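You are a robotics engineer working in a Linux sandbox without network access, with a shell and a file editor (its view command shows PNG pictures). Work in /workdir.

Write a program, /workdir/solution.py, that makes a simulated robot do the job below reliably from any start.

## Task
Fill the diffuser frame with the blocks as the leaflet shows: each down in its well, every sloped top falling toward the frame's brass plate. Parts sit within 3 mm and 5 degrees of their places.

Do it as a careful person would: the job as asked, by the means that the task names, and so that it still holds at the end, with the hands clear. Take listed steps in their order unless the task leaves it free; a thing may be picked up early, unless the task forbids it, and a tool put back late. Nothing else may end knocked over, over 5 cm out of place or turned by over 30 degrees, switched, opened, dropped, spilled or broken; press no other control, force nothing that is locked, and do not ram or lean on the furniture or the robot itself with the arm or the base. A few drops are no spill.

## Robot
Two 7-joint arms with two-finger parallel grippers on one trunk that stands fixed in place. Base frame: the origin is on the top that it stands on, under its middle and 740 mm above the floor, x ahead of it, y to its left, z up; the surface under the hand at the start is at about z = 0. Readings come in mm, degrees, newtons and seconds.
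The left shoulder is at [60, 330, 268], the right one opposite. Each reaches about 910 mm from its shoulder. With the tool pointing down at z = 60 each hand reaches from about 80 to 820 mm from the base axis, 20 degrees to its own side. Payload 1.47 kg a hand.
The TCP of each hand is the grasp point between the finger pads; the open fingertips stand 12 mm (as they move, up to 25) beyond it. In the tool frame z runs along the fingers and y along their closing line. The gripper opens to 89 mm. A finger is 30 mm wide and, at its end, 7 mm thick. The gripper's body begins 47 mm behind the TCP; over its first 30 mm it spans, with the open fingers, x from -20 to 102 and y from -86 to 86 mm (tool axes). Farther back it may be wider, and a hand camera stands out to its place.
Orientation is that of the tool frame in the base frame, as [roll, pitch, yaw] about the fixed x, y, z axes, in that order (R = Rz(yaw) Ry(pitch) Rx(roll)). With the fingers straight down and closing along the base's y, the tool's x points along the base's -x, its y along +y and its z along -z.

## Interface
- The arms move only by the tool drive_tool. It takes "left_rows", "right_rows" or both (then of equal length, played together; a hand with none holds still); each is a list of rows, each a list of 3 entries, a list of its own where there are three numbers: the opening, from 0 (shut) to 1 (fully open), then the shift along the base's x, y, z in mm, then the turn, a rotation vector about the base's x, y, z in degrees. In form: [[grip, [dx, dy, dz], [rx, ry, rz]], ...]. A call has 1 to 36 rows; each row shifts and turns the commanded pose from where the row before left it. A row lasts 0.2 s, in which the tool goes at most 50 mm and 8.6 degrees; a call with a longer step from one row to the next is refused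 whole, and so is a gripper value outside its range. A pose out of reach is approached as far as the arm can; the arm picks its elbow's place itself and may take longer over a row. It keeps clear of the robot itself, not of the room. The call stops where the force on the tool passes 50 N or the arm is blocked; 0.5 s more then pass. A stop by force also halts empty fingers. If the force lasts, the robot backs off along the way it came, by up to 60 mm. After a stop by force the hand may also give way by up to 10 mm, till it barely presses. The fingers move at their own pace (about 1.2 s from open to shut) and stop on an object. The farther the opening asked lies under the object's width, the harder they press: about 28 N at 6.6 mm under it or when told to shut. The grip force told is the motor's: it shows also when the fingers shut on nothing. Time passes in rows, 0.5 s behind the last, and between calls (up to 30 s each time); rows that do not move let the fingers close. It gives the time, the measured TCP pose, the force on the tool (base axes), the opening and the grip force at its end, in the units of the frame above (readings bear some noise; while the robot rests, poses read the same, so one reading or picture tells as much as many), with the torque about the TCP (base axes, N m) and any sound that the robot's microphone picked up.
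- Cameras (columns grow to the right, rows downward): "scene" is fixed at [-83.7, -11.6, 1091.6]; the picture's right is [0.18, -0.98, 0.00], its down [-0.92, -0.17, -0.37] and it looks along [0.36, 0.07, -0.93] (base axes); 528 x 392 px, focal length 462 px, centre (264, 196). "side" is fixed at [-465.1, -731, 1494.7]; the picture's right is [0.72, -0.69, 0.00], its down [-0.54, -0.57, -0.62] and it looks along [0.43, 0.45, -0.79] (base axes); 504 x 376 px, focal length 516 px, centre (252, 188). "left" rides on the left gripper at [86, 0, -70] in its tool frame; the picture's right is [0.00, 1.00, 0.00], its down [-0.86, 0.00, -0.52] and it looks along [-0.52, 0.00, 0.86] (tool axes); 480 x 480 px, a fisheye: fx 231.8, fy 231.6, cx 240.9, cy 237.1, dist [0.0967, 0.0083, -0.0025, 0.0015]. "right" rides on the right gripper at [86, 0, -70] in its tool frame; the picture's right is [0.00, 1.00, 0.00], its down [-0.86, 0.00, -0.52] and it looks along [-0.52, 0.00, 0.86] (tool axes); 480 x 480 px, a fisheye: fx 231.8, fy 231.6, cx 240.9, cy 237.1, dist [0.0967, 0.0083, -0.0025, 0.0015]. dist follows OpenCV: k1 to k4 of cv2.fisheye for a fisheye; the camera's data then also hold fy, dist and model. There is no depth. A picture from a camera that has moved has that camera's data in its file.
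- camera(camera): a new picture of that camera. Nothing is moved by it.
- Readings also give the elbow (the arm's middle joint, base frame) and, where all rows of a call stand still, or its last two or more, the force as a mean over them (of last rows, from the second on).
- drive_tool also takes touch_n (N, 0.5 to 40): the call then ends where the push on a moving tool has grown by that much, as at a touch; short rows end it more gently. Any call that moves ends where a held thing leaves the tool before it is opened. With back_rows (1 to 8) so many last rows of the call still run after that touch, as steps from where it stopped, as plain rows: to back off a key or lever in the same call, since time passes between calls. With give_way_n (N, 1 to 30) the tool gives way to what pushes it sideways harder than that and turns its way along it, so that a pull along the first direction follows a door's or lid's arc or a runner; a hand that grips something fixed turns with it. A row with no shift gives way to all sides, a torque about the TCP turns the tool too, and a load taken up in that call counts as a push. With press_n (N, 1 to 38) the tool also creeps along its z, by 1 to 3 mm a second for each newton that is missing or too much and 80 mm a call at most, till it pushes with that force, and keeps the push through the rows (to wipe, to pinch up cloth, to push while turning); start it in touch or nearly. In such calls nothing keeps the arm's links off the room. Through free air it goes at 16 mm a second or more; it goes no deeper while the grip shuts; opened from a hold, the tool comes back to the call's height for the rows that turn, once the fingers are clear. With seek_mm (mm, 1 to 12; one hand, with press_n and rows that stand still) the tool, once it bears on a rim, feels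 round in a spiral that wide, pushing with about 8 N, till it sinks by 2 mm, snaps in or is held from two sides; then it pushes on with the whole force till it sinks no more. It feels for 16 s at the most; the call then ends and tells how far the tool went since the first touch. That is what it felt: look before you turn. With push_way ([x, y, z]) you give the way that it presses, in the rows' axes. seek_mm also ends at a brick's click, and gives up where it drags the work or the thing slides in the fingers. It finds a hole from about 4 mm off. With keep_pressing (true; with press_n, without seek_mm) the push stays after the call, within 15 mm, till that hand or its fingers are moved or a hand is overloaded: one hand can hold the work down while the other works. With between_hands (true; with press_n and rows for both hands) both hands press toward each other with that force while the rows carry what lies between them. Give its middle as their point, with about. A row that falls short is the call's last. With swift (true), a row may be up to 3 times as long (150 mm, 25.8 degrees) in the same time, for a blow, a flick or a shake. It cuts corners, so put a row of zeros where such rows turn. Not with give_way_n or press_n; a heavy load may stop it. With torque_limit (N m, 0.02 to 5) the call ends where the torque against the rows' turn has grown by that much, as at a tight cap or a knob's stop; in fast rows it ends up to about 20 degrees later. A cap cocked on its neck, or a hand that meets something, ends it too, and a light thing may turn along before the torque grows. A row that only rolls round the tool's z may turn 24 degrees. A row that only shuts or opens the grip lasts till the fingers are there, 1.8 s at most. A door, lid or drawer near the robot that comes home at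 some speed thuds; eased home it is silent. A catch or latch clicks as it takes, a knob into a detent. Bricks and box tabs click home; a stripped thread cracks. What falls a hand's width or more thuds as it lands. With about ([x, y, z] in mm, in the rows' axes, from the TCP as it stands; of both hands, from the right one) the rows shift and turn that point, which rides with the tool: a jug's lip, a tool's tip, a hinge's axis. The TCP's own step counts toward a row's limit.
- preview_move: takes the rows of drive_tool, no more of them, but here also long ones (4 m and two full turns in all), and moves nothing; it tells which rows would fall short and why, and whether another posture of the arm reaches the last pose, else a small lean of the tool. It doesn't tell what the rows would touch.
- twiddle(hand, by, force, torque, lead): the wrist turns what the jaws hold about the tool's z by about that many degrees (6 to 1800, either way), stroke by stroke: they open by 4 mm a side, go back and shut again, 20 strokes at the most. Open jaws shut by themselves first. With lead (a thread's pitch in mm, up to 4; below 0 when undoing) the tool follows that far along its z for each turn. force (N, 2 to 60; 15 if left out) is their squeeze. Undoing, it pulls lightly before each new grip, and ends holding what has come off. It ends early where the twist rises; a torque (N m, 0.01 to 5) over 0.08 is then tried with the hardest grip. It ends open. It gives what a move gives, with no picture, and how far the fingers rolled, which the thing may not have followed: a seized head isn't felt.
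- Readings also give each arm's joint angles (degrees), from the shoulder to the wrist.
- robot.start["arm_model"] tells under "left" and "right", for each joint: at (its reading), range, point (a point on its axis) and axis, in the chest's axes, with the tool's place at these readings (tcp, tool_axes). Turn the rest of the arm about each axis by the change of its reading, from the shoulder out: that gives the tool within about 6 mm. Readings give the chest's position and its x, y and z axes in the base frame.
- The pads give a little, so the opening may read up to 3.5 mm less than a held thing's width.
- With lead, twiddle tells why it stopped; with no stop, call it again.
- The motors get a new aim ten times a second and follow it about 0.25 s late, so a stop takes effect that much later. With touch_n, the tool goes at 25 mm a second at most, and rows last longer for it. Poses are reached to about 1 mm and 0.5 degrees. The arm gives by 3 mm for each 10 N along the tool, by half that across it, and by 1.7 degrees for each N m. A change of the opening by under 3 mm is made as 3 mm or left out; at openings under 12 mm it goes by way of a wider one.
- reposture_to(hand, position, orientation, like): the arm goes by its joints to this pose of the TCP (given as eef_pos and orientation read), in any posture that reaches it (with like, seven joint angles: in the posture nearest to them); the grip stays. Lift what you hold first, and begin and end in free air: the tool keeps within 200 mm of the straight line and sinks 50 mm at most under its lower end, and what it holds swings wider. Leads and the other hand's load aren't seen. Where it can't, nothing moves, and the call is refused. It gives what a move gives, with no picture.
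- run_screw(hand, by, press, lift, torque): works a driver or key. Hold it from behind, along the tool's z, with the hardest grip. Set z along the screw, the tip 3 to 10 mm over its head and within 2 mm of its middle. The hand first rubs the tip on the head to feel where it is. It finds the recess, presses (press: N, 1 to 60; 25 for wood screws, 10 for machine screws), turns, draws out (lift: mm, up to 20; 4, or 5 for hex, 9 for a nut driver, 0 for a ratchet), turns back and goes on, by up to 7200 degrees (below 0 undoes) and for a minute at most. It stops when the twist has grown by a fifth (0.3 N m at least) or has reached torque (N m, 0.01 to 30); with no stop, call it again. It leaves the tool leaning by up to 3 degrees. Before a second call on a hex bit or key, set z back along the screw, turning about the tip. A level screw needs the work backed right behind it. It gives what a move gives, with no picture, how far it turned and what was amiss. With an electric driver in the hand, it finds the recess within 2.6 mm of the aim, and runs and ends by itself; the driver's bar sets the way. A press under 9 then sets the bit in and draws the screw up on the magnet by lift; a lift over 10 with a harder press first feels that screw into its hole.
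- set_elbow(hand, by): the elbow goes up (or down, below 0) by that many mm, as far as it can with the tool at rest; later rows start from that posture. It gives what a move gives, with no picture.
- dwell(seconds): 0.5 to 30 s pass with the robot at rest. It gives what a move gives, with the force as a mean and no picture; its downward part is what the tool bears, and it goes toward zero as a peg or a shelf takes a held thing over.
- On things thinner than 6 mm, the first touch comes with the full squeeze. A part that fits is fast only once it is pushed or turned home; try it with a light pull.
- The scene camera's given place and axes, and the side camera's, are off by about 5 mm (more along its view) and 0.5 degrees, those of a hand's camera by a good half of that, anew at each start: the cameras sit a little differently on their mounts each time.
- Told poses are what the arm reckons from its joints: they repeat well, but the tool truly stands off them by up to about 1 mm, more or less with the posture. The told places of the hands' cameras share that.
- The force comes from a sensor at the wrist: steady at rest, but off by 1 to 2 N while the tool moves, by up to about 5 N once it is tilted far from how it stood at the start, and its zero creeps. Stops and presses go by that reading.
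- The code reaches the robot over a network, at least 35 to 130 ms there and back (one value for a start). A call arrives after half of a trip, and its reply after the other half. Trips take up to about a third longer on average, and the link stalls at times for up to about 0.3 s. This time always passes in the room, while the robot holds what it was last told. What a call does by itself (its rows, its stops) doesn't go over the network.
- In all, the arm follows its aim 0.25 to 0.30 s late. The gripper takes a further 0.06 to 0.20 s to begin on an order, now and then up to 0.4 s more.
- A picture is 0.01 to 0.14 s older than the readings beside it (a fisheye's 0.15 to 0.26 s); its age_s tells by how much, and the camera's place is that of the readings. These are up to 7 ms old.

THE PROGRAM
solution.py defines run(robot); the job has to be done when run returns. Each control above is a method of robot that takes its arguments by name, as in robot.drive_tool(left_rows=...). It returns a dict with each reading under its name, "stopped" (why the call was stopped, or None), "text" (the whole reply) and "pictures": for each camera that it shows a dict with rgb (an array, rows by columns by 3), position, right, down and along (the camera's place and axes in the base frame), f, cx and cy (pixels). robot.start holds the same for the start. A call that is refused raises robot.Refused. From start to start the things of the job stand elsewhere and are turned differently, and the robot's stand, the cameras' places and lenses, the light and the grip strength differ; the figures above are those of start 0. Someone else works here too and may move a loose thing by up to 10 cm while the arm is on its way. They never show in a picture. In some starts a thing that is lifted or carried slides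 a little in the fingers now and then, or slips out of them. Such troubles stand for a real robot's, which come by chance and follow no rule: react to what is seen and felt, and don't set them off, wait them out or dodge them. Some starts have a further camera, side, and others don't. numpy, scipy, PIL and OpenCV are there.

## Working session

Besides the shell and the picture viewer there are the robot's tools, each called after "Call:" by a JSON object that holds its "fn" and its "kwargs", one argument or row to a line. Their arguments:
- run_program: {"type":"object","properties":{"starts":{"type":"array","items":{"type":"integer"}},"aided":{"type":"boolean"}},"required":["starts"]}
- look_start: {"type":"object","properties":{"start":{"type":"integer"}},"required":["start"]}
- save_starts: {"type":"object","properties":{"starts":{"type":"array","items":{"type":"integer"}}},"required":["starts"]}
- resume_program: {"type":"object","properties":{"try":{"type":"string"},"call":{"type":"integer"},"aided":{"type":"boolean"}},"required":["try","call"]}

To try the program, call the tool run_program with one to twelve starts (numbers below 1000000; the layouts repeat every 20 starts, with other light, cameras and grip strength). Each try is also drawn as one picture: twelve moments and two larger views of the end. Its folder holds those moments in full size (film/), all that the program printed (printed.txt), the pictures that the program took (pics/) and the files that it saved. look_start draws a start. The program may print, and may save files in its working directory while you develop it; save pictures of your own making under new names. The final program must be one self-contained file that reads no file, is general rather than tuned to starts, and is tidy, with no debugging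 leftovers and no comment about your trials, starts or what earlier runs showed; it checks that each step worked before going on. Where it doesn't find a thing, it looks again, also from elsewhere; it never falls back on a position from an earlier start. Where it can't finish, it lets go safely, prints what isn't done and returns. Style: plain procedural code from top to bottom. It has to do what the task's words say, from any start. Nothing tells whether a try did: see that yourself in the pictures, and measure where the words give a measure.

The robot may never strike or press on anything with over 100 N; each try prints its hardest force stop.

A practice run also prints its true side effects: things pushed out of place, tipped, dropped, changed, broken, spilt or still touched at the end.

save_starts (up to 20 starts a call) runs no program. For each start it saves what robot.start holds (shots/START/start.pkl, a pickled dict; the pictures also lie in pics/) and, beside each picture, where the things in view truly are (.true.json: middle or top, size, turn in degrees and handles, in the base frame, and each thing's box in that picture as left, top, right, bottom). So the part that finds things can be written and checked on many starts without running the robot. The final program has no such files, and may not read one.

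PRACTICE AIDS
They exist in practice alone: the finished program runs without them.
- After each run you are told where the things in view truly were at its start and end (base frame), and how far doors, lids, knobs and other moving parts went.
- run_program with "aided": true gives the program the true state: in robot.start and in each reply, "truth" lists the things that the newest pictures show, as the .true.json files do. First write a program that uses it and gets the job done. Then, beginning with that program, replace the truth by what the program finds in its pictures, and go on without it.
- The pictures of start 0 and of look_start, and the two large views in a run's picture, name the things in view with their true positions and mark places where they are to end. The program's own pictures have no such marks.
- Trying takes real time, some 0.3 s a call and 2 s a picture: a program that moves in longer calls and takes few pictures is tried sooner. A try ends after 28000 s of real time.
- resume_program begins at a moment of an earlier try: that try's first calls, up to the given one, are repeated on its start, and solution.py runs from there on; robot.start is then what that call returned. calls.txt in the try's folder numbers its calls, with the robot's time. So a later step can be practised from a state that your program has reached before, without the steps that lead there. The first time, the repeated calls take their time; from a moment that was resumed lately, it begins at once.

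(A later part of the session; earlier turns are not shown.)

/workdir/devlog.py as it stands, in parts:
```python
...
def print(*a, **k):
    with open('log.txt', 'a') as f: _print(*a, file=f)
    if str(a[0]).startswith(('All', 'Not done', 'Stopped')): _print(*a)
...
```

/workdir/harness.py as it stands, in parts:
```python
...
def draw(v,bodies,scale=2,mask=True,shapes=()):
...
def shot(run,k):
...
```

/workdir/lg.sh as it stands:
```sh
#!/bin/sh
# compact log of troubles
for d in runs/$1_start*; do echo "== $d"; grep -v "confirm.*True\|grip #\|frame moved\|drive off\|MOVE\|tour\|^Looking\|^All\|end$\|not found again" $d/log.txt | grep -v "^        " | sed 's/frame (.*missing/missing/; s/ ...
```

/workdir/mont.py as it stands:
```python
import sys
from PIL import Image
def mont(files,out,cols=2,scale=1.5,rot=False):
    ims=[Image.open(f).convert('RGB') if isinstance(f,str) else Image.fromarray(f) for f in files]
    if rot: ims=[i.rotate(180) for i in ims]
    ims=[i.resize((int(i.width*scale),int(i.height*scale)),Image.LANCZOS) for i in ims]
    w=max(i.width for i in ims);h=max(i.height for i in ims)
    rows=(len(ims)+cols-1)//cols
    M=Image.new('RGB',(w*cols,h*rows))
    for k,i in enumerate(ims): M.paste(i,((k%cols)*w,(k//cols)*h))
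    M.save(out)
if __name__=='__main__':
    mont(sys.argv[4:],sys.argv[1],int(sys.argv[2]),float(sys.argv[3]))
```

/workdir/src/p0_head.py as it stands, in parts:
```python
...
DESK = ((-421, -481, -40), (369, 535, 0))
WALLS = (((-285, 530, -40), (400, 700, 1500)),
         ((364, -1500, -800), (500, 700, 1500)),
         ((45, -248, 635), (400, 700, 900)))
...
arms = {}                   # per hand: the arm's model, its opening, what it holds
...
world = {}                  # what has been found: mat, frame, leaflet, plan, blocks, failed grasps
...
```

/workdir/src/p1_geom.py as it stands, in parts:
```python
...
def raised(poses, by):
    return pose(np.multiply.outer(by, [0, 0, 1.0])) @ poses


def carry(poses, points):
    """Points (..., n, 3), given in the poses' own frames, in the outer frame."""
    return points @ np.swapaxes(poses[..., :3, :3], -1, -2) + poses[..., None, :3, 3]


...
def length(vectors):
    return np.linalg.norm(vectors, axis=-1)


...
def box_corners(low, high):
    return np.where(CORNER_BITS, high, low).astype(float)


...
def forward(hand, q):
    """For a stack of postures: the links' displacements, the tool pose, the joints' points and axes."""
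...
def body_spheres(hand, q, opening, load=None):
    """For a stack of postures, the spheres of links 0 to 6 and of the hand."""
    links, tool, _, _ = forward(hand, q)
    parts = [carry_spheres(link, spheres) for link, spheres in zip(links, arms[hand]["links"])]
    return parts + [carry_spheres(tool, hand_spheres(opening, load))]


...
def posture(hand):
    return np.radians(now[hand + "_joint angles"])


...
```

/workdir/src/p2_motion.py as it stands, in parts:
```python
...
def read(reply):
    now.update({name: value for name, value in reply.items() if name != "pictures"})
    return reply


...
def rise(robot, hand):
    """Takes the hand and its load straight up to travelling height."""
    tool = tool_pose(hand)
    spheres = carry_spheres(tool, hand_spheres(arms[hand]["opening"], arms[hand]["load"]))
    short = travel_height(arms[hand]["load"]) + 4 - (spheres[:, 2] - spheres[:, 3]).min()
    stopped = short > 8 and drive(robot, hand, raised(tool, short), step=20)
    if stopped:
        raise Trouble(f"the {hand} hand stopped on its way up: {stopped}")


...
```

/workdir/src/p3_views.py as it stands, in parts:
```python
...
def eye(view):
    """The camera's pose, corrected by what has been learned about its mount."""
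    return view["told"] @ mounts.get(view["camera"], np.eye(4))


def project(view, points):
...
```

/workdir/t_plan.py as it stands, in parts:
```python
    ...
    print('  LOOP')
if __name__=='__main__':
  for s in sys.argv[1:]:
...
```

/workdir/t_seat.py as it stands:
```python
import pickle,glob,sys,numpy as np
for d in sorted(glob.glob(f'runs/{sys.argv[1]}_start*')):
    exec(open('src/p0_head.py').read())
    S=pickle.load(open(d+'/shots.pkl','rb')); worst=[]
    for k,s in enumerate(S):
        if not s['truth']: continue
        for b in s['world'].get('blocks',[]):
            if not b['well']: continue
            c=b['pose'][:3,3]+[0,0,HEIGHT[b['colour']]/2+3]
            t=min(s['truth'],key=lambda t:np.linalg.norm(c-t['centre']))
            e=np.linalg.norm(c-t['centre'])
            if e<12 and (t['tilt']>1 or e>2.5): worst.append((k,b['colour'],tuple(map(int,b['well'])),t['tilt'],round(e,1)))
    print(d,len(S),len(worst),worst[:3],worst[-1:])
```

Call:
{"fn": "run_program", "kwargs": {
  "starts": [41,42,51,63,64,65,66,67],
  "aided": true
}}

```text
start 41: the program ran to its end; ended at 1667 s after 896 calls; force stops 0; side effects: none; picture: runs/019_start41/film.png
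truly, at the start (base frame, mm): diffuser block middle [224.0, -93.0, 31.0], turned -94.0 degrees; diffuser block middle [319.0, 382.0, 44.0], turned 89.0 degrees; diffuser block middle [319.0, -178.0, 56.0], turned 6.0 degrees; diffuser block middle [319.0, 297.0, 31.0], turned -175.0 degrees; diffuser block middle [319.0, -263.0, 44.0], turned -90.0 degrees; diffuser block middle [402.0, -73.0, 44.0], turned -51.0 degrees; diffuser block middle [76.0, -95.0, 61.0], turned 61.0 degrees; diffuser block middle [224.0, 382.0, 31.0], turned -93.0 degrees; diffuser block middle [414.0, 382.0, 69.0], turned -6.0 degrees; diffuser block middle [414.0, -178.0, 56.0], turned -177.0 degrees; diffuser block middle [319.0, 467.0, 56.0], turned -94.0 degrees; diffuser block middle [224.0, 297.0, 31.0], turned -174.0 degrees; diffuser block middle [88.0, -196.0, 61.0], turned -163.0 degrees; diffuser block middle [121.0, 446.0, 20.0], turned 37.0 degrees; diffuser block middle [319.0, -93.0, 31.0], turned -180.0 degrees; diffuser leaflet middle [586.0, 113.0, 133.0], turned -90.0 degrees
truly, at the end (base frame, mm): diffuser block middle [288.0, 57.0, 43.0], turned -89.0 degrees; diffuser block middle [330.0, 193.0, 56.0], turned -89.0 degrees; diffuser block middle [333.0, 12.0, 68.0], turned -89.0 degrees; diffuser block middle [286.0, 193.0, 43.0], turned -89.0 degrees; diffuser block middle [288.0, 11.0, 56.0], turned -89.0 degrees; diffuser block middle [378.0, 58.0, 56.0], turned -89.0 degrees; diffuser block middle [333.0, 57.0, 81.0], turned -89.0 degrees; diffuser block middle [332.0, 102.0, 43.0], turned -89.0 degrees; diffuser block middle [331.0, 147.0, 81.0], turned -89.0 degrees; diffuser block middle [286.0, 101.0, 68.0], turned -89.0 degrees; diffuser block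 middle [375.0, 193.0, 68.0], turned -89.0 degrees; diffuser block middle [376.0, 149.0, 43.0], turned -89.0 degrees; diffuser block middle [377.0, 103.0, 81.0], turned -88.0 degrees; diffuser block middle [286.0, 146.0, 56.0], turned -89.0 degrees; diffuser block middle [378.0, 13.0, 43.0], turned -89.0 degrees; diffuser frame middle [331.0, 103.0, 22.0], turned -89.0 degrees
All blocks are in their wells.

start 42: the program ran to its end; ended at 1352 s after 730 calls; force stops 0; side effects: none; picture: runs/019_start42/film.png
truly, at the start (base frame, mm): diffuser block middle [274.0, -143.0, 31.0], turned -94.0 degrees; diffuser block middle [369.0, 332.0, 44.0], turned 89.0 degrees; diffuser block middle [369.0, -228.0, 56.0], turned 6.0 degrees; diffuser block middle [369.0, 247.0, 31.0], turned -175.0 degrees; diffuser block middle [369.0, -313.0, 44.0], turned -90.0 degrees; diffuser block middle [446.0, -124.0, 44.0], turned 146.0 degrees; diffuser block middle [110.0, -154.0, 20.0], turned -88.0 degrees; diffuser block middle [274.0, 332.0, 31.0], turned -93.0 degrees; diffuser block middle [464.0, 332.0, 69.0], turned -6.0 degrees; diffuser block middle [464.0, -228.0, 56.0], turned -177.0 degrees; diffuser block middle [369.0, 417.0, 56.0], turned -94.0 degrees; diffuser block middle [274.0, 247.0, 31.0], turned -174.0 degrees; diffuser block middle [253.0, -217.0, 69.0], turned 47.0 degrees; diffuser block middle [232.0, 423.0, 44.0], turned -109.0 degrees; diffuser block middle [369.0, -143.0, 31.0], turned -180.0 degrees; diffuser frame middle [378.0, 52.0, 22.0], turned -90.0 degrees
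truly, at the end (base frame, mm): diffuser block middle [334.0, 6.0, 43.0], turned -90.0 degrees; diffuser block middle [378.0, 143.0, 56.0], turned -90.0 degrees; diffuser block middle [379.0, -38.0, 68.0], turned -90.0 degrees; diffuser block middle [333.0, 143.0, 43.0], turned -90.0 degrees; diffuser block middle [334.0, -38.0, 56.0], turned -90.0 degrees; diffuser block middle [425.0, 8.0, 56.0], turned -90.0 degrees; diffuser block middle [424.0, 53.0, 81.0], turned -90.0 degrees; diffuser block middle [378.0, 53.0, 43.0], turned -90.0 degrees; diffuser block middle [379.0, 97.0, 81.0], turned -90.0 degrees; diffuser block middle [334.0, 52.0, 68.0], turned -90.0 degrees; diffuser block middle [423.0, 143.0, 68.0], turned -90.0 degrees; diffuser block middle [423.0, 98.0, 43.0], turned -90.0 degrees; diffuser block middle [379.0, 7.0, 81.0], turned -90.0 degrees; diffuser block middle [334.0, 97.0, 56.0], turned -89.0 degrees; diffuser block middle [424.0, -38.0, 43.0], turned -90.0 degrees
All blocks are in their wells.

start 51: the program ran to its end; ended at 1428 s after 770 calls; force stops 0; side effects: none; picture: runs/019_start51/film.png
truly, at the start (base frame, mm): diffuser block middle [274.0, -243.0, 31.0], turned -94.0 degrees; diffuser block middle [369.0, 232.0, 44.0], turned 89.0 degrees; diffuser block middle [369.0, -328.0, 56.0], turned 6.0 degrees; diffuser block middle [369.0, 147.0, 31.0], turned -175.0 degrees; diffuser block middle [369.0, -413.0, 44.0], turned -90.0 degrees; diffuser block middle [476.0, -215.0, 44.0], turned -20.0 degrees; diffuser block middle [221.0, -345.0, 69.0], turned 17.0 degrees; diffuser block middle [274.0, 232.0, 31.0], turned -93.0 degrees; diffuser block middle [464.0, 232.0, 69.0], turned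 -6.0 degrees; diffuser block middle [464.0, -328.0, 56.0], turned -177.0 degrees; diffuser block middle [255.0, 361.0, 56.0], turned -118.0 degrees; diffuser block middle [274.0, 147.0, 31.0], turned -174.0 degrees; diffuser block middle [131.0, -487.0, 61.0], turned -26.0 degrees; diffuser block middle [150.0, 226.0, 20.0], turned 86.0 degrees; diffuser block middle [369.0, -243.0, 31.0], turned -180.0 degrees; diffuser leaflet middle [631.0, -37.0, 133.0], turned -89.0 degrees
truly, at the end (base frame, mm): diffuser block middle [333.0, -93.0, 43.0], turned -90.0 degrees; diffuser block middle [379.0, 42.0, 56.0], turned -91.0 degrees; diffuser block middle [379.0, -139.0, 68.0], turned -90.0 degrees; diffuser block middle [333.0, 42.0, 43.0], turned -90.0 degrees; diffuser block middle [334.0, -139.0, 56.0], turned -90.0 degrees; diffuser block middle [334.0, -3.0, 56.0], turned -90.0 degrees; diffuser block middle [379.0, -94.0, 81.0], turned -90.0 degrees; diffuser block middle [379.0, -48.0, 43.0], turned -90.0 degrees; diffuser block middle [378.0, -3.0, 81.0], turned -90.0 degrees; diffuser block middle [334.0, -48.0, 68.0], turned -90.0 degrees; diffuser block middle [424.0, 42.0, 68.0], turned -90.0 degrees; diffuser block middle [424.0, -3.0, 43.0], turned -90.0 degrees; diffuser block middle [424.0, -47.0, 81.0], turned -90.0 degrees; diffuser block middle [425.0, -93.0, 56.0], turned -90.0 degrees; diffuser block middle [425.0, -138.0, 43.0], turned -90.0 degrees
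All blocks are in their wells.

start 63: the program ran to its end; ended at 1337 s after 712 calls; force stops 0; side effects: none; picture: runs/019_start63/film.png
truly, at the start (base frame, mm): diffuser block middle [274.0, -93.0, 31.0], turned -94.0 degrees; diffuser block middle [369.0, 382.0, 44.0], turned 89.0 degrees; diffuser block middle [369.0, -178.0, 56.0], turned 6.0 degrees; diffuser block middle [369.0, 297.0, 31.0], turned -175.0 degrees; diffuser block middle [172.0, -40.0, 20.0], turned -69.0 degrees; diffuser block middle [462.0, -72.0, 44.0], turned -172.0 degrees; diffuser block middle [238.0, -296.0, 69.0], turned -69.0 degrees; diffuser block middle [274.0, 382.0, 31.0], turned -93.0 degrees; diffuser block middle [464.0, 382.0, 69.0], turned -6.0 degrees; diffuser block middle [464.0, -178.0, 56.0], turned -177.0 degrees; diffuser block middle [369.0, 467.0, 56.0], turned -94.0 degrees; diffuser block middle [274.0, 297.0, 31.0], turned -174.0 degrees; diffuser block middle [136.0, -225.0, 20.0], turned 105.0 degrees; diffuser block middle [229.0, 479.0, 44.0], turned 84.0 degrees; diffuser block middle [369.0, -93.0, 31.0], turned -180.0 degrees; diffuser frame middle [378.0, 102.0, 22.0], turned -90.0 degrees
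truly, at the end (base frame, mm): diffuser block middle [334.0, 58.0, 43.0], turned -90.0 degrees; diffuser block middle [379.0, 193.0, 56.0], turned -90.0 degrees; diffuser block middle [380.0, 12.0, 68.0], turned -90.0 degrees; diffuser block middle [334.0, 193.0, 43.0], turned -90.0 degrees; diffuser block middle [334.0, 11.0, 56.0], turned -90.0 degrees; diffuser block middle [424.0, 58.0, 56.0], turned -90.0 degrees; diffuser block middle [379.0, 58.0, 81.0], turned -90.0 degrees; diffuser block middle [379.0, 102.0, 43.0], turned -90.0 degrees; diffuser block middle [379.0, 147.0, 81.0], turned -90.0 degrees; diffuser block middle [334.0, 102.0, 68.0], turned -90.0 degrees; diffuser block middle [424.0, 193.0, 68.0], turned -90.0 degrees; diffuser block middle [424.0, 147.0, 43.0], turned -90.0 degrees; diffuser block middle [425.0, 103.0, 81.0], turned -90.0 degrees; diffuser block middle [334.0, 148.0, 56.0], turned -90.0 degrees; diffuser block middle [425.0, 12.0, 43.0], turned -90.0 degrees; diffuser frame middle [379.0, 102.0, 22.0], turned -90.0 degrees
All blocks are in their wells.

start 64: the program ran to its end; ended at 1331 s after 717 calls; force stops 0; side effects: none; picture: runs/019_start64/film.png
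truly, at the start (base frame, mm): diffuser block middle [224.0, -93.0, 31.0], turned -94.0 degrees; diffuser block middle [319.0, 382.0, 44.0], turned 89.0 degrees; diffuser block middle [319.0, -178.0, 56.0], turned 6.0 degrees; diffuser block middle [319.0, 297.0, 31.0], turned -175.0 degrees; diffuser block middle [319.0, -263.0, 44.0], turned -90.0 degrees; diffuser block middle [414.0, -93.0, 44.0], turned 2.0 degrees; diffuser block middle [167.0, -197.0, 69.0], turned -48.0 degrees; diffuser block middle [224.0, 382.0, 31.0], turned -93.0 degrees; diffuser block middle [414.0, 382.0, 69.0], turned -6.0 degrees; diffuser block middle [414.0, -178.0, 56.0], turned -177.0 degrees; diffuser block middle [319.0, 467.0, 56.0], turned -94.0 degrees; diffuser block middle [224.0, 297.0, 31.0], turned -174.0 degrees; diffuser block middle [224.0, -263.0, 69.0], turned 173.0 degrees; diffuser block middle [182.0, 474.0, 44.0], turned -77.0 degrees; diffuser block middle [319.0, -93.0, 31.0], turned -180.0 degrees; diffuser leaflet middle [574.0, 102.0, 133.0], turned -90.0 degrees
truly, at the end (base frame, mm): diffuser block middle [284.0, 57.0, 43.0], turned -90.0 degrees; diffuser block middle [328.0, 192.0, 56.0], turned -90.0 degrees; diffuser block middle [283.0, 102.0, 68.0], turned -90.0 degrees; diffuser block middle [283.0, 192.0, 43.0], turned -90.0 degrees; diffuser block middle [284.0, 12.0, 56.0], turned -90.0 degrees; diffuser block middle [375.0, 57.0, 56.0], turned -90.0 degrees; diffuser block middle [374.0, 102.0, 81.0], turned -90.0 degrees; diffuser block middle [328.0, 102.0, 43.0], turned -90.0 degrees; diffuser block middle [329.0, 147.0, 81.0], turned -90.0 degrees; diffuser block middle [329.0, 11.0, 68.0], turned -90.0 degrees; diffuser block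 middle [374.0, 192.0, 68.0], turned -90.0 degrees; diffuser block middle [374.0, 147.0, 43.0], turned -90.0 degrees; diffuser block middle [329.0, 57.0, 81.0], turned -89.0 degrees; diffuser block middle [284.0, 147.0, 56.0], turned -90.0 degrees; diffuser block middle [375.0, 11.0, 43.0], turned -90.0 degrees; diffuser frame middle [328.0, 102.0, 22.0], turned -90.0 degrees
All blocks are in their wells.

start 65: the program ran to its end; ended at 2111 s after 1108 calls; force stops 0; side effects: none; picture: runs/019_start65/film.png
truly, at the start (base frame, mm): diffuser block middle [224.0, -93.0, 31.0], turned -94.0 degrees; diffuser block middle [319.0, 382.0, 44.0], turned 89.0 degrees; diffuser block middle [319.0, -178.0, 56.0], turned 6.0 degrees; diffuser block middle [319.0, 297.0, 31.0], turned -175.0 degrees; diffuser block middle [319.0, -263.0, 44.0], turned -90.0 degrees; diffuser block middle [414.0, -93.0, 44.0], turned 2.0 degrees; diffuser block middle [77.0, -204.0, 61.0], turned -112.0 degrees; diffuser block middle [224.0, 382.0, 31.0], turned -93.0 degrees; diffuser block middle [414.0, 382.0, 69.0], turned -6.0 degrees; diffuser block middle [414.0, -178.0, 56.0], turned -177.0 degrees; diffuser block middle [154.0, 584.0, 20.0], turned -153.0 degrees; diffuser block middle [224.0, 297.0, 31.0], turned -174.0 degrees; diffuser block middle [85.0, -155.0, 20.0], turned 147.0 degrees; diffuser block middle [124.0, 438.0, 20.0], turned -64.0 degrees; diffuser block middle [319.0, -93.0, 31.0], turned -180.0 degrees; diffuser frame middle [328.0, 102.0, 22.0], turned -90.0 degrees
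truly, at the end (base frame, mm): diffuser block middle [283.0, 57.0, 43.0], turned -90.0 degrees; diffuser block middle [328.0, 193.0, 56.0], turned -90.0 degrees; diffuser block middle [374.0, 193.0, 68.0], turned -90.0 degrees; diffuser block middle [283.0, 192.0, 43.0], turned -90.0 degrees; diffuser block middle [284.0, 11.0, 56.0], turned -90.0 degrees; diffuser block middle [375.0, 58.0, 56.0], turned -90.0 degrees; diffuser block middle [329.0, 57.0, 81.0], turned -90.0 degrees; diffuser block middle [330.0, 103.0, 43.0], turned -90.0 degrees; diffuser block middle [329.0, 148.0, 81.0], turned -90.0 degrees; diffuser block middle [329.0, 12.0, 68.0], turned -89.0 degrees; diffuser block middle [284.0, 103.0, 68.0], turned -90.0 degrees; diffuser block middle [374.0, 147.0, 43.0], turned -90.0 degrees; diffuser block middle [375.0, 103.0, 81.0], turned -90.0 degrees; diffuser block middle [284.0, 148.0, 56.0], turned -90.0 degrees; diffuser block middle [375.0, 12.0, 43.0], turned -90.0 degrees; diffuser frame middle [328.0, 102.0, 22.0], turned -90.0 degrees
All blocks are in their wells.

start 66: the program ran to its end; ended at 1824 s after 975 calls; force stops 0; side effects: none; picture: runs/019_start66/film.png
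truly, at the start (base frame, mm): diffuser block middle [274.0, -243.0, 31.0], turned -94.0 degrees; diffuser block middle [369.0, 232.0, 44.0], turned 89.0 degrees; diffuser block middle [369.0, -328.0, 56.0], turned 6.0 degrees; diffuser block middle [369.0, 147.0, 31.0], turned -175.0 degrees; diffuser block middle [369.0, -413.0, 44.0], turned -90.0 degrees; diffuser block middle [464.0, -243.0, 44.0], turned 2.0 degrees; diffuser block middle [162.0, -460.0, 61.0], turned -16.0 degrees; diffuser block middle [274.0, 232.0, 31.0], turned -93.0 degrees; diffuser block middle [464.0, 232.0, 69.0], turned -6.0 degrees; diffuser block middle [464.0, -328.0, 56.0], turned -177.0 degrees; diffuser block middle [369.0, 317.0, 56.0], turned -94.0 degrees; diffuser block middle [274.0, 147.0, 31.0], turned -174.0 degrees; diffuser block middle [148.0, -248.0, 20.0], turned 51.0 degrees; diffuser block middle [264.0, 395.0, 39.0], turned 71.0 degrees; diffuser block middle [369.0, -243.0, 31.0], turned -180.0 degrees; diffuser frame middle [379.0, -48.0, 22.0], turned -90.0 degrees
truly, at the end (base frame, mm): diffuser block middle [334.0, -93.0, 43.0], turned -90.0 degrees; diffuser block middle [378.0, 43.0, 56.0], turned -89.0 degrees; diffuser block middle [379.0, -138.0, 68.0], turned -90.0 degrees; diffuser block middle [332.0, 42.0, 43.0], turned -90.0 degrees; diffuser block middle [333.0, -139.0, 56.0], turned -90.0 degrees; diffuser block middle [424.0, -92.0, 56.0], turned -90.0 degrees; diffuser block middle [379.0, -94.0, 81.0], turned -90.0 degrees; diffuser block middle [378.0, -48.0, 43.0], turned -89.0 degrees; diffuser block middle [379.0, -2.0, 81.0], turned -89.0 degrees; diffuser block middle [333.0, -47.0, 68.0], turned -90.0 degrees; diffuser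 block middle [423.0, 43.0, 68.0], turned -90.0 degrees; diffuser block middle [423.0, -2.0, 43.0], turned -90.0 degrees; diffuser block middle [424.0, -48.0, 81.0], turned -90.0 degrees; diffuser block middle [333.0, -2.0, 56.0], turned -90.0 degrees; diffuser block middle [424.0, -138.0, 43.0], turned -90.0 degrees
All blocks are in their wells.

start 67: the program ran to its end; ended at 1473 s after 828 calls; force stops 0; side effects: none; picture: runs/019_start67/film.png
truly, at the start (base frame, mm): diffuser block middle [224.0, -93.0, 31.0], turned -94.0 degrees; diffuser block middle [168.0, 339.0, 44.0], turned -10.0 degrees; diffuser block middle [319.0, -178.0, 56.0], turned 6.0 degrees; diffuser block middle [319.0, 297.0, 31.0], turned -175.0 degrees; diffuser block middle [319.0, -263.0, 44.0], turned -90.0 degrees; diffuser block middle [414.0, -93.0, 44.0], turned 2.0 degrees; diffuser block middle [181.0, -161.0, 69.0], turned 125.0 degrees; diffuser block middle [224.0, 382.0, 31.0], turned -93.0 degrees; diffuser block middle [414.0, 382.0, 69.0], turned -6.0 degrees; diffuser block middle [414.0, -178.0, 56.0], turned -177.0 degrees; diffuser block middle [319.0, 467.0, 56.0], turned -94.0 degrees; diffuser block middle [224.0, 297.0, 31.0], turned -174.0 degrees; diffuser block middle [222.0, -349.0, 61.0], turned 165.0 degrees; diffuser block middle [185.0, 518.0, 44.0], turned 65.0 degrees; diffuser block middle [319.0, -93.0, 31.0], turned -180.0 degrees; diffuser leaflet middle [574.0, 102.0, 133.0], turned -90.0 degrees
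truly, at the end (base frame, mm): diffuser block middle [283.0, 57.0, 43.0], turned -90.0 degrees; diffuser block middle [284.0, 12.0, 56.0], turned -90.0 degrees; diffuser block middle [329.0, 12.0, 68.0], turned -90.0 degrees; diffuser block middle [283.0, 192.0, 43.0], turned -90.0 degrees; diffuser block middle [284.0, 147.0, 56.0], turned -89.0 degrees; diffuser block middle [375.0, 57.0, 56.0], turned -90.0 degrees; diffuser block middle [329.0, 57.0, 81.0], turned -90.0 degrees; diffuser block middle [328.0, 102.0, 43.0], turned -90.0 degrees; diffuser block middle [329.0, 147.0, 81.0], turned -90.0 degrees; diffuser block middle [283.0, 103.0, 68.0], turned -90.0 degrees; diffuser block middle [374.0, 193.0, 68.0], turned -90.0 degrees; diffuser block middle [374.0, 148.0, 43.0], turned -90.0 degrees; diffuser block middle [375.0, 102.0, 81.0], turned -90.0 degrees; diffuser block middle [329.0, 193.0, 56.0], turned -90.0 degrees; diffuser block middle [374.0, 12.0, 43.0], turned -90.0 degrees; diffuser frame middle [328.0, 102.0, 22.0], turned -90.0 degrees
All blocks are in their wells.
```

```bash
cd /workdir && ./lg.sh 019 | grep -v "survey done.*missing \[0, 0, 0, 0\]" | grep -v REPOSTURE | sed 's/Trouble(//; s/stopped on its way//' | cut -c1-140; python t_seat.py 019 | sed 's/np.float64//g' | cut -c1-250
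```

```text
== runs/019_start41
[ 459| 490] INJECTED DROP 7 yellow
[ 460| 491] GET CLEAR right 'the block slipped out of the right hand')
[ 952|1096] INJECTED DROP 10 red
[ 953|1097] GET CLEAR right 'the block slipped out of the right hand')
[1295|1372]    confirm #144 False red None (211.4 146.5 50.1) yaw -138.2 tilt 136.7 score 0.08 n 89 rolled [0.11]  | true [211.0, 160.0, 42.
[1295|1372] GET CLEAR left 'the red block or one near it is not where it was')
== runs/019_start42
[ 250| 335]    GONE #33 white (273.5 247.2 30.9) yaw -174.4 tilt 0.0  | true [274.0, 332.0, 31.0] yaw -93.0 tilt 0 err [-0.5, -84.8, -0.1]
[ 250| 335] GET CLEAR left 'the white block or one near it is not where it was')
[ 696| 697] INJECTED DROP 10 red
[ 697| 699] GET CLEAR right 'the block slipped out of the right hand')
[ 920| 908] INJECTED DROP 11 red
[ 921| 909] GET CLEAR right 'the block slipped out of the right hand')
== runs/019_start51
[ 357| 423] INJECTED DROP 5 yellow
[ 358| 424] GET CLEAR right 'the block slipped out of the right hand')
[1114|1196] INJECTED DROP 12 blue
[1116|1197] GET CLEAR left 'the block slipped out of the left hand')
== runs/019_start63
[ 474| 473] INJECTED DROP 7 yellow
[ 476| 474] GET CLEAR left 'the block slipped out of the left hand')
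[ 561| 554]    REFUSED reposture_to it found no way there; nothing moved {'position': [168.0, 140.0, 242.0], 'like': [36.0, -16.0, -2.0, 137
[ 561| 556]    REFUSED reposture_to it found no way there; nothing moved {'position': [168.0, 140.0, 242.0], 'like': [36.0, -16.0, -2.0, 137
[ 748| 745] INJECTED DROP 8 yellow
[ 749| 746] GET CLEAR left 'the block slipped out of the left hand')
== runs/019_start64
[ 208| 312]    GONE #28 white (223.6 297.0 30.9) yaw -174.7 tilt 0.0  | true [224.0, 382.0, 31.0] yaw -93.0 tilt 0 err [-0.4, -85.0, -0.1]
[ 208| 312] GET CLEAR left 'the white block or one near it is not where it was')
[ 666| 649] INJECTED DROP 9 red
[ 667| 650] GET CLEAR right 'the block slipped out of the right hand')
[1094|1005] INJECTED DROP 14 blue
[1096|1006] GET CLEAR right 'the block slipped out of the right hand')
== runs/019_start65
[ 466| 485] GET CLEAR right 'the right hand  up: stopped in row 10 (right hand): the held thing left the tool; ')
[ 564| 574] INJECTED DROP 7 yellow
[ 565| 576] GET CLEAR right 'the block slipped out of the right hand')
[ 963| 982] INJECTED DROP 9 red
[ 964| 983] GET CLEAR right 'the block slipped out of the right hand')
[1016|1026]    GONE #120 white (328.7 102.1 42.9) yaw -89.8 tilt 0.0  | true [329.0, 103.0, 43.0] yaw -90.0 tilt 0 err [-0.3, -0.9, -0.1]
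[1016|1026]    confirm #120 False white (0, 0) (328.7 102.1 42.9) yaw -89.8 tilt 0.0 score 0.09 n 237 rolled [0.08]  | true [329.0, 103.0, 4
[1162|1205] survey done #145 missing [1, 0, 0, 0] seated 7
[1573|1485] GET CLEAR left 'the left hand  up: stopped in row 10 (left hand): the held thing left the tool; ')
== runs/019_start66
[ 438| 456] INJECTED DROP 6 yellow
[ 440| 457] GET CLEAR left 'the block slipped out of the left hand')
[ 579| 602] GET CLEAR right "the right hand did not get down: stopped in row 8 (right hand): the force on the tool changed by as much as was
[ 780| 780] GET CLEAR right 'the right hand  up: stopped in row 10 (right hand): the held thing left the tool; ')
[1058|1042] INJECTED DROP 8 yellow
[1059|1044] GET CLEAR left 'the block slipped out of the left hand')
[1346|1267] GET CLEAR left 'the left hand  up: stopped in row 8 (left hand): the held thing left the tool; ')
[1430|1322] GET CLEAR left 'the left hand  up: stopped in row 5 (left hand): the held thing left the tool; ')
== runs/019_start67
[ 253| 343]    GONE #34 white (224.7 -93.3 30.9) yaw -93.8 tilt 0.0  | true [285.0, -84.0, 31.0] yaw -87.0 tilt 0 err [-60.3, -9.3, -0.1]
[ 253| 343] GET CLEAR right 'the white block or one near it is not where it was')
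[ 447| 482] INJECTED DROP 5 yellow
[ 448| 483] GET CLEAR right 'the block slipped out of the right hand')
[ 577| 598] GET CLEAR left NoWay('the left hand does not reach down there')
[ 975| 937] INJECTED DROP 12 blue
[ 976| 938] GET CLEAR left 'the block slipped out of the left hand')
[1208|1168] GET CLEAR left 'the left arm :  the arm was blocked (forearm on something outside); ')
runs/019_start41 194 110 [(104, 'white', (1, -1), 9, (3.4)), (104, 'yellow', (-1, -1), 9, (5.8)), (105, 'white', (1, -1), 9, (3.4))] [(131, 'red', (2, 0), 0, (4.5))]
runs/019_start42 163 0 [] []
runs/019_start51 164 13 [(44, 'white', (2, 1), 9, (3.7)), (45, 'white', (2, 1), 9, (3.7)), (46, 'white', (2, 1), 9, (3.7))] [(56, 'white', (2, 1), 9, (3.7))]
runs/019_start63 154 0 [] []
runs/019_start64 160 71 [(59, 'white', (0, 0), 0, (2.5)), (61, 'yellow', (1, 1), 0, (2.5)), (62, 'yellow', (1, 1), 0, (2.5))] [(137, 'red', (0, -1), 0, (2.5))]
runs/019_start65 253 71 [(108, 'yellow', (1, 1), 8, (6.1)), (108, 'yellow', (-1, -1), 6, (2.6)), (109, 'yellow', (1, 1), 8, (6.1))] [(218, 'yellow', (2, -1), 0, (2.6))]
runs/019_start66 221 13 [(49, 'white', (-1, 1), 9, (4.1)), (50, 'white', (-1, 1), 9, (4.1)), (51, 'white', (-1, 1), 9, (4.1))] [(61, 'white', (-1, 1), 9, (4.1))]
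runs/019_start67 190 20 [(115, 'yellow', (-1, -1), 0, (2.7)), (116, 'yellow', (-1, -1), 0, (2.7)), (116, 'red', (0, -1), 0, (2.7))] [(135, 'red', (-2, 1), 8, (7.0))]
```

```bash
cd /workdir && grep -n -B14 -A12 "forearm" runs/019_start67/log.txt | cut -c1-220; grep -n -B6 -A3 "NoWay" runs/019_start67/log.txt | cut -c1-220; head -5 runs/019_start67/calls.txt | cut -c1-300
```

```text
162-[1124|1063]    grip #144 moved 0.3 [0.73, 0.63] (328.1 55.9 176.5) yaw -89.8 tilt 0.1  | true [328.0, 57.0, 177.0] yaw -90.0 tilt 0 err [0.1, -1.1, -0.5]
163-[1124|1063]    frame moved 0.5 score 0.63 n 747 (329.2 101.5 8.0) yaw -89.9 tilt 0.0  | true [328.0, 102.0, 22.0] yaw -90.0 tilt 0 err [1.2, -0.5, -0.0]
164-[1133|1067]    drive off [0.3, 0.2, 1.0] F [0.0, -0.1, 1.3] w 40.0 None
165-[1136|1069]    confirm #145 True blue None (329.7 57.2 80.4) yaw -90.1 tilt 0.0 score 0.71 n 79 rolled [0.47]  | true [329.0, 57.0, 81.0] yaw -90.0 tilt 0 err [0.7, 0.2, -0.6]
166-[1136|1081] MOVE blue right (222.6 -349.6 60.4) yaw 163.2 tilt 0.0 lean 8>8 along depth 41 open 60 cost -3.4 -> (0, 1)
167-[1146|1085]    confirm #146 True blue None (222.7 -349.4 60.4) yaw 164.2 tilt 0.0 score 0.42 n 102 rolled [0.32]  | true [222.0, -349.0, 61.0] yaw 165.0 tilt 0 err [0.7, -0.4, -0.6]
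168-[1154|1089]    confirm #147 True blue None (223.1 -349.3 60.4) yaw 164.6 tilt 0.0 score 0.47 n 204 rolled [0.34]  | true [222.0, -349.0, 61.0] yaw 165.0 tilt 0 err [1.1, -0.3, -0.6]
169-[1168|1103]    grip #148 moved 2.2 [0.73, 0.52] (375.0 99.2 250.0) yaw -90.1 tilt 0.5  | true [375.0, 100.0, 250.0] yaw -90.0 tilt 0 err [0.0, -0.8, 0.0]
170-[1168|1104]    frame moved 0.7 score 0.59 n 680 (329.0 101.2 7.5) yaw -89.9 tilt 0.0  | true [328.0, 102.0, 22.0] yaw -90.0 tilt 0 err [1.0, -0.8, -0.5]
171-[1177|1112]    grip #149 moved 0.4 [0.73, 0.51] (374.2 101.7 150.8) yaw -89.6 tilt 0.3  | true [374.0, 102.0, 151.0] yaw -90.0 tilt 0 err [0.2, -0.3, -0.2]
172-[1177|1112]    frame moved 0.5 score 0.57 n 532 (329.3 101.4 7.6) yaw -89.9 tilt 0.0  | true [328.0, 102.0, 22.0] yaw -90.0 tilt 0 err [1.3, -0.6, -0.4]
173-[1185|1116]    drive off [0.0, -0.3, 1.5] F [-0.2, -0.1, 1.4] w 40.0 None
174-[1189|1118]    confirm #150 True blue None (375.0 101.5 80.0) yaw -90.3 tilt 0.0 score 0.72 n 79 rolled [0.46]  | true [375.0, 102.0, 81.0] yaw -90.0 tilt 0 err [-0.0, -0.5, -1.0]
175-[1189|1162] MOVE blue left (254.4 269.0 28.0) yaw 107.6 tilt 90.0 lean 0>0 along depth 58 open 50 cost -2.8 -> (420.8 445.3 28.0) yaw 151.1 tilt 90.0
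176:[1206|1168]    REPOSTURE stopped (left hand): the arm was blocked (forearm on something outside); the commanded pose is now the measured one [57.0, -67.0, -29.0, 159.0, -26.0, 86.0, 56.0] [58.0, -68.0, -30.0, 158.0, 
177:[1208|1168] GET CLEAR left Trouble('the left arm stopped on its way: stopped (left hand): the arm was blocked (forearm on something outside); the commanded pose is now the measured one')
178:Looking again: the left arm stopped on its way: stopped (left hand): the arm was blocked (forearm on something outside); the commanded pose is now the measured one
179-[1253|1195] tour 12 views up to #162
180-[1253|1200] survey done #163 frame (328.8 101.5 8.0) yaw -90.0 tilt 0.0  | true [328.0, 102.0, 22.0] yaw -90.0 tilt 0 err [0.8, -0.5, -0.0] missing [0, 0, 0, 0] seated 14
181-        blue (254.8 268.8 28.0) yaw 119.9 tilt 90.0  | true [255.0, 271.0, 28.0] yaw 127.0 tilt 90 err [-0.2, -2.2, -0.0]
182-[1253|1216] MOVE blue left (254.8 268.8 28.0) yaw 119.9 tilt 90.0 lean 0>0 along depth 58 open 50 cost -2.8 -> (420.8 445.3 28.0) yaw 151.1 tilt 90.0
183-[1279|1227]    confirm #163 True blue None (253.7 269.1 28.0) yaw 119.2 tilt 90.0 score 0.73 n 92 rolled [0.56]  | true [255.0, 271.0, 28.0] yaw 127.0 tilt 90 err [-1.3, -1.9, -0.0]
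184-[1287|1231]    confirm #164 True blue None (253.9 269.6 28.0) yaw 130.5 tilt 90.0 score 0.70 n 194 rolled [0.57]  | true [255.0, 271.0, 28.0] yaw 127.0 tilt 90 err [-1.1, -1.4, -0.0]
185-[1301|1240]    grip #165 moved 1.6 [0.79, 0.59] (361.9 445.0 208.5) yaw -170.8 tilt 89.6  | true [363.0, 446.0, 209.0] yaw 154.0 tilt 90 err [-1.1, -1.0, -0.5]
186-[1312|1246]    grip #166 moved 0.6 [0.74, 0.45] (360.0 445.4 47.9) yaw 100.5 tilt 89.9  | true [361.0, 446.0, 49.0] yaw 81.0 tilt 90 err [-1.0, -0.6, -1.1]
187-[1318|1249]    drive off [-0.3, 0.4, -0.1] F [-0.9, 0.1, 1.1] w 40.0 None
188-[1322|1251]    confirm #167 True blue None (359.3 445.2 28.0) yaw -124.9 tilt 90.0 score 0.73 n 102 rolled [0.59]  | true [361.0, 446.0, 28.0] yaw 131.0 tilt 90 err [-1.7, -0.8, -0.0]
189-[1322|1258] MOVE blue left (359.3 445.2 28.0) yaw -124.9 tilt 90.0 lean 30>60 along depth 61 open 60 cost -2.7 -> (378.3 430.3 8.0) yaw 90.0 tilt 0.0
190-[1332|1261]    confirm #168 True blue None (360.2 445.2 28.0) yaw -133.2 tilt 90.0 score 0.75 n 102 rolled [0.67]  | true [361.0, 446.0, 28.0] yaw 131.0 tilt 90 err [-0.8, -0.8, -0.0]
73-[ 548| 578]    frame moved 0.7 score 0.55 n 331 (327.5 100.9 8.5) yaw -89.8 tilt 0.0  | true [328.0, 102.0, 22.0] yaw -90.0 tilt 0 err [-0.5, -1.1, 0.5]
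74-[ 555| 581]    drive off [0.6, -0.2, 1.5] F [-1.2, 0.0, 1.4] w 40.0 None
75-[ 559| 583]    confirm #76 True yellow None (373.9 55.3 55.9) yaw -89.5 tilt 0.0 score 0.84 n 55 rolled [0.49]  | true [375.0, 57.0, 56.0] yaw -90.0 tilt 0 err [-1.1, -1.7, -0.1]
76-[ 559| 591] MOVE yellow left (167.9 337.9 43.4) yaw -10.1 tilt 0.0 lean 30>30 along depth 33 open 60 cost -2.8 -> (-1, -1)
77-[ 567| 594]    confirm #77 True yellow None (166.7 338.5 43.4) yaw -10.3 tilt 0.0 score 0.86 n 78 rolled [0.62]  | true [168.0, 339.0, 44.0] yaw -10.0 tilt 0 err [-1.3, -0.5, -0.6]
78-[ 574| 598]    confirm #78 True yellow None (166.6 338.3 43.4) yaw -10.2 tilt 0.0 score 0.85 n 156 rolled [0.55]  | true [168.0, 339.0, 44.0] yaw -10.0 tilt 0 err [-1.4, -0.7, -0.6]
79:[ 577| 598] GET CLEAR left NoWay('the left hand does not reach down there')
80-Looking again: the left hand does not reach down there
81-[ 623| 629] tour 12 views up to #90
82-[ 623| 656] survey done #91 frame (328.6 100.9 8.0) yaw -89.9 tilt 0.0  | true [328.0, 102.0, 22.0] yaw -90.0 tilt 0 err [0.6, -1.1, 0.0] missing [0, 0, 0, 0] seated 6
1 4.0 s reposture_to
2 5.5 s reposture_to
3 9.3 s reposture_to
4 10.4 s reposture_to
5 11.5 s dwell
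```

```bash
cd /workdir && grep -n "forearm" runs/019_start67/log.txt | head -1; ls runs/019_start67 runs/019_start67/film; grep -n "^6[5-9][0-9] " runs/019_start67/calls.txt | awk '$2>1185 && $2<1215'; cat > t_dbg.py <<'EOF'
exec(open('harness.py').read())
v=shot('019_start67',150)
print(np.degrees(posture('left')),np.degrees(posture('right')),np.degrees(arms['left']['rest']))
q=np.radians([[58,-68,-30,158,-26,86,56]])
l,t,p,a=forward('left',q); print(p[0],t[0][:3,3]); print(world['mat'][:3,3])
for k,s in enumerate(body_spheres('left',q,50)): print(k,s[0,:,:3].min(0),s[0,:,:3].max(0))
EOF
python t_dbg.py
```

```text
176:[1206|1168]    REPOSTURE stopped (left hand): the arm was blocked (forearm on something outside); the commanded pose is now the measured one [57.0, -67.0, -29.0, 159.0, -26.0, 86.0, 56.0] [58.0, -68.0, -30.0, 158.0, -28.0, 87.0, 58.0]
runs/019_start67:
calls.txt
film
film.png
log.txt
pics
printed.txt
shots.pkl
solution.py

runs/019_start67/film:
00_0s.png
01_34s.png
02_108s.png
03_161s.png
04_228s.png
05_337s.png
06_521s.png
07_718s.png
08_888s.png
09_1040s.png
10_1286s.png
11_1473s.png
662:662 1185.1 s drive_tool
663:663 1186.5 s drive_tool
664:664 1187.8 s drive_tool
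665:665 1188.9 s dwell
666:666 1188.9 s camera
667:667 1204.7 s reposture_to
668:668 1206.1 s reposture_to
669:669 1208.5 s reposture_to
670:670 1211.0 s reposture_to
671:671 1212.1 s dwell
672:672 1212.1 s camera
673:673 1214.5 s reposture_to
[-14.5 -48.8  -0.2 137.3  -0.3  91.5   0.4] [ 52.9  19.9   3.5  98.4  -6.2  68.3 -31. ] [-14.5 -49.   -0.3 137.3  -0.2  91.4   0.3]
[[ 60.  330.  268.1]
 [ 60.  330.  268.1]
 [-84.  560.5 377.9]
 [-52.6 559.8 420.1]
 [208.3 331.  472.8]
 [208.3 331.  472.8]
 [259.6 271.8 377.6]] [258.7 266.2 227.9]
[319.3 101.3   8. ]
0 [-10.  277.8   4. ] [113.  382.2 155. ]
1 [  7.4 297.1 185. ] [ 66.8 334.2 268. ]
2 [-56.8 292.8 268.1] [  2.6 496.6 347.5]
3 [-71.9 505.2 361.9] [-21.1 590.7 433.5]
4 [-15.6 447.1 393.7] [100.8 595.9 484.8]
5 [135.8 317.8 471.4] [244.7 438.8 478.2]
6 [205.9 269.1 388.1] [260.  301.6 488.3]
7 [227.8 200.2 207.1] [346.  336.6 353.2]
```

View /workdir/runs/019_start67/film.png

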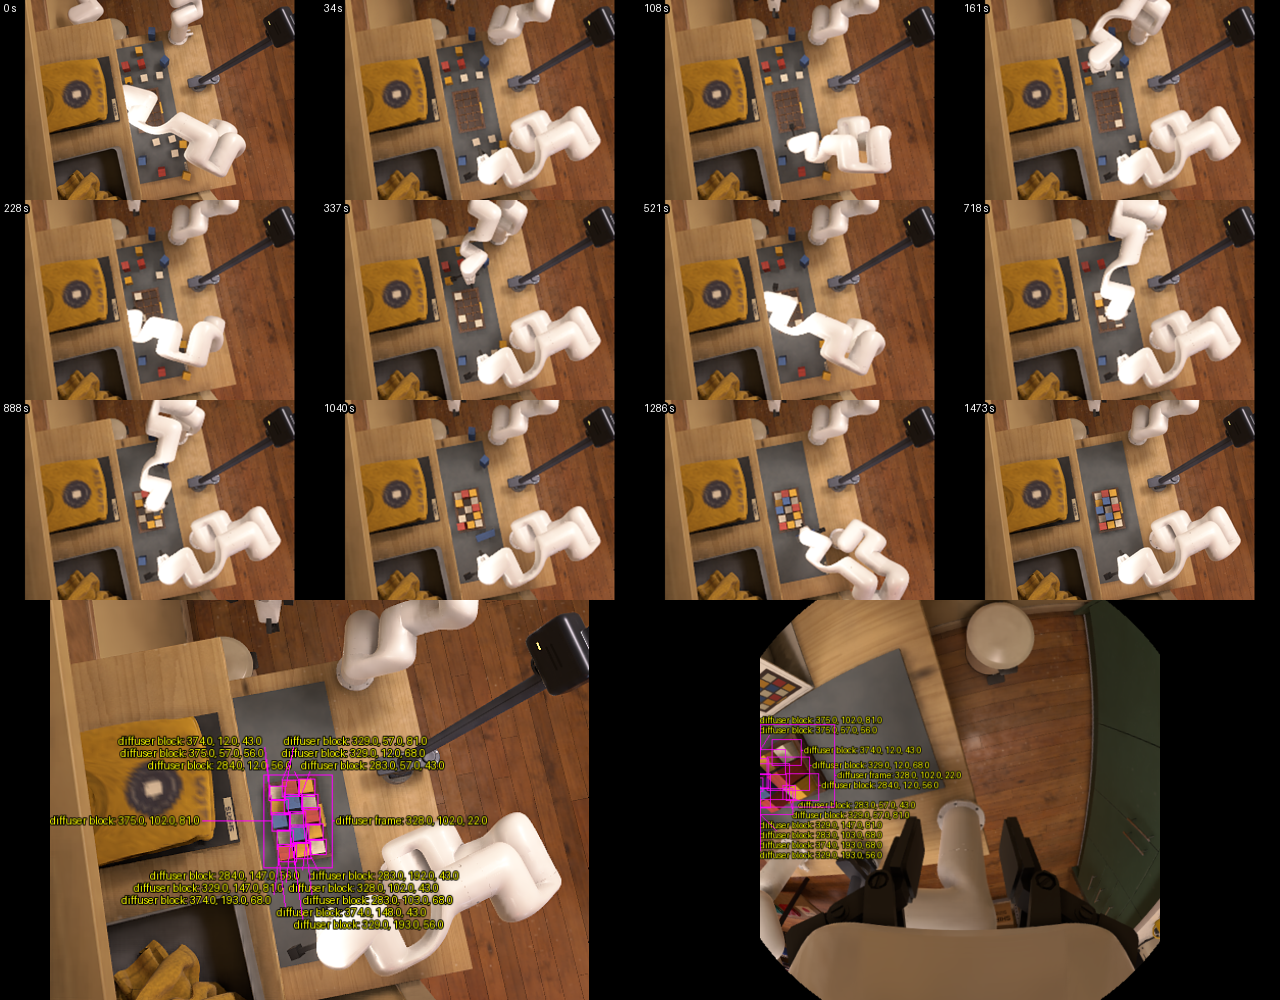

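```bash
cd /workdir && cat > t_wall.py <<'EOF'
exec(open('harness.py').read())
def wire(im,v,low,high,scale,col):
    C=carry(raised(world['mat'],-8),box_corners(low,high))
    for a in range(8):
        for b in (1,2,4):
            if not a&b:
                P=np.linspace(C[a],C[a+b],200); loc=(P-eye(v)[:3,3])@eye(v)[:3,2]
                for p in project(v,P[loc>0.15*length(P-eye(v)[:3,3])]): cv2.circle(im,tuple(int(x) for x in (p+.5)*scale),1,col,-1)
if __name__=='__main__':
    run=sys.argv[1]; ims=[]
    for k in map(int,sys.argv[2:]):
        v=shot(run,k); im=draw(v,[],1.5,mask=False)
        wire(im,v,*WALLS[0],1.5,(0,255,0)); wire(im,v,*DESK,1.5,(0,255,255)); cv2.putText(im,f"{k} {v['camera']}",(5,20),0,.7,(255,255,255),2)
        ims.append(cv2.resize(im,(640,640)))
    while len(ims)%3: ims.append(ims[0]*0)
    cv2.imwrite('pics/dbg.png',np.vstack([np.hstack(ims[i:i+3]) for i in range(0,len(ims),3)])[:,:,::-1])
EOF
python t_wall.py 019_start67 151 152 153 154 155 156
```

```text
(no output)
```

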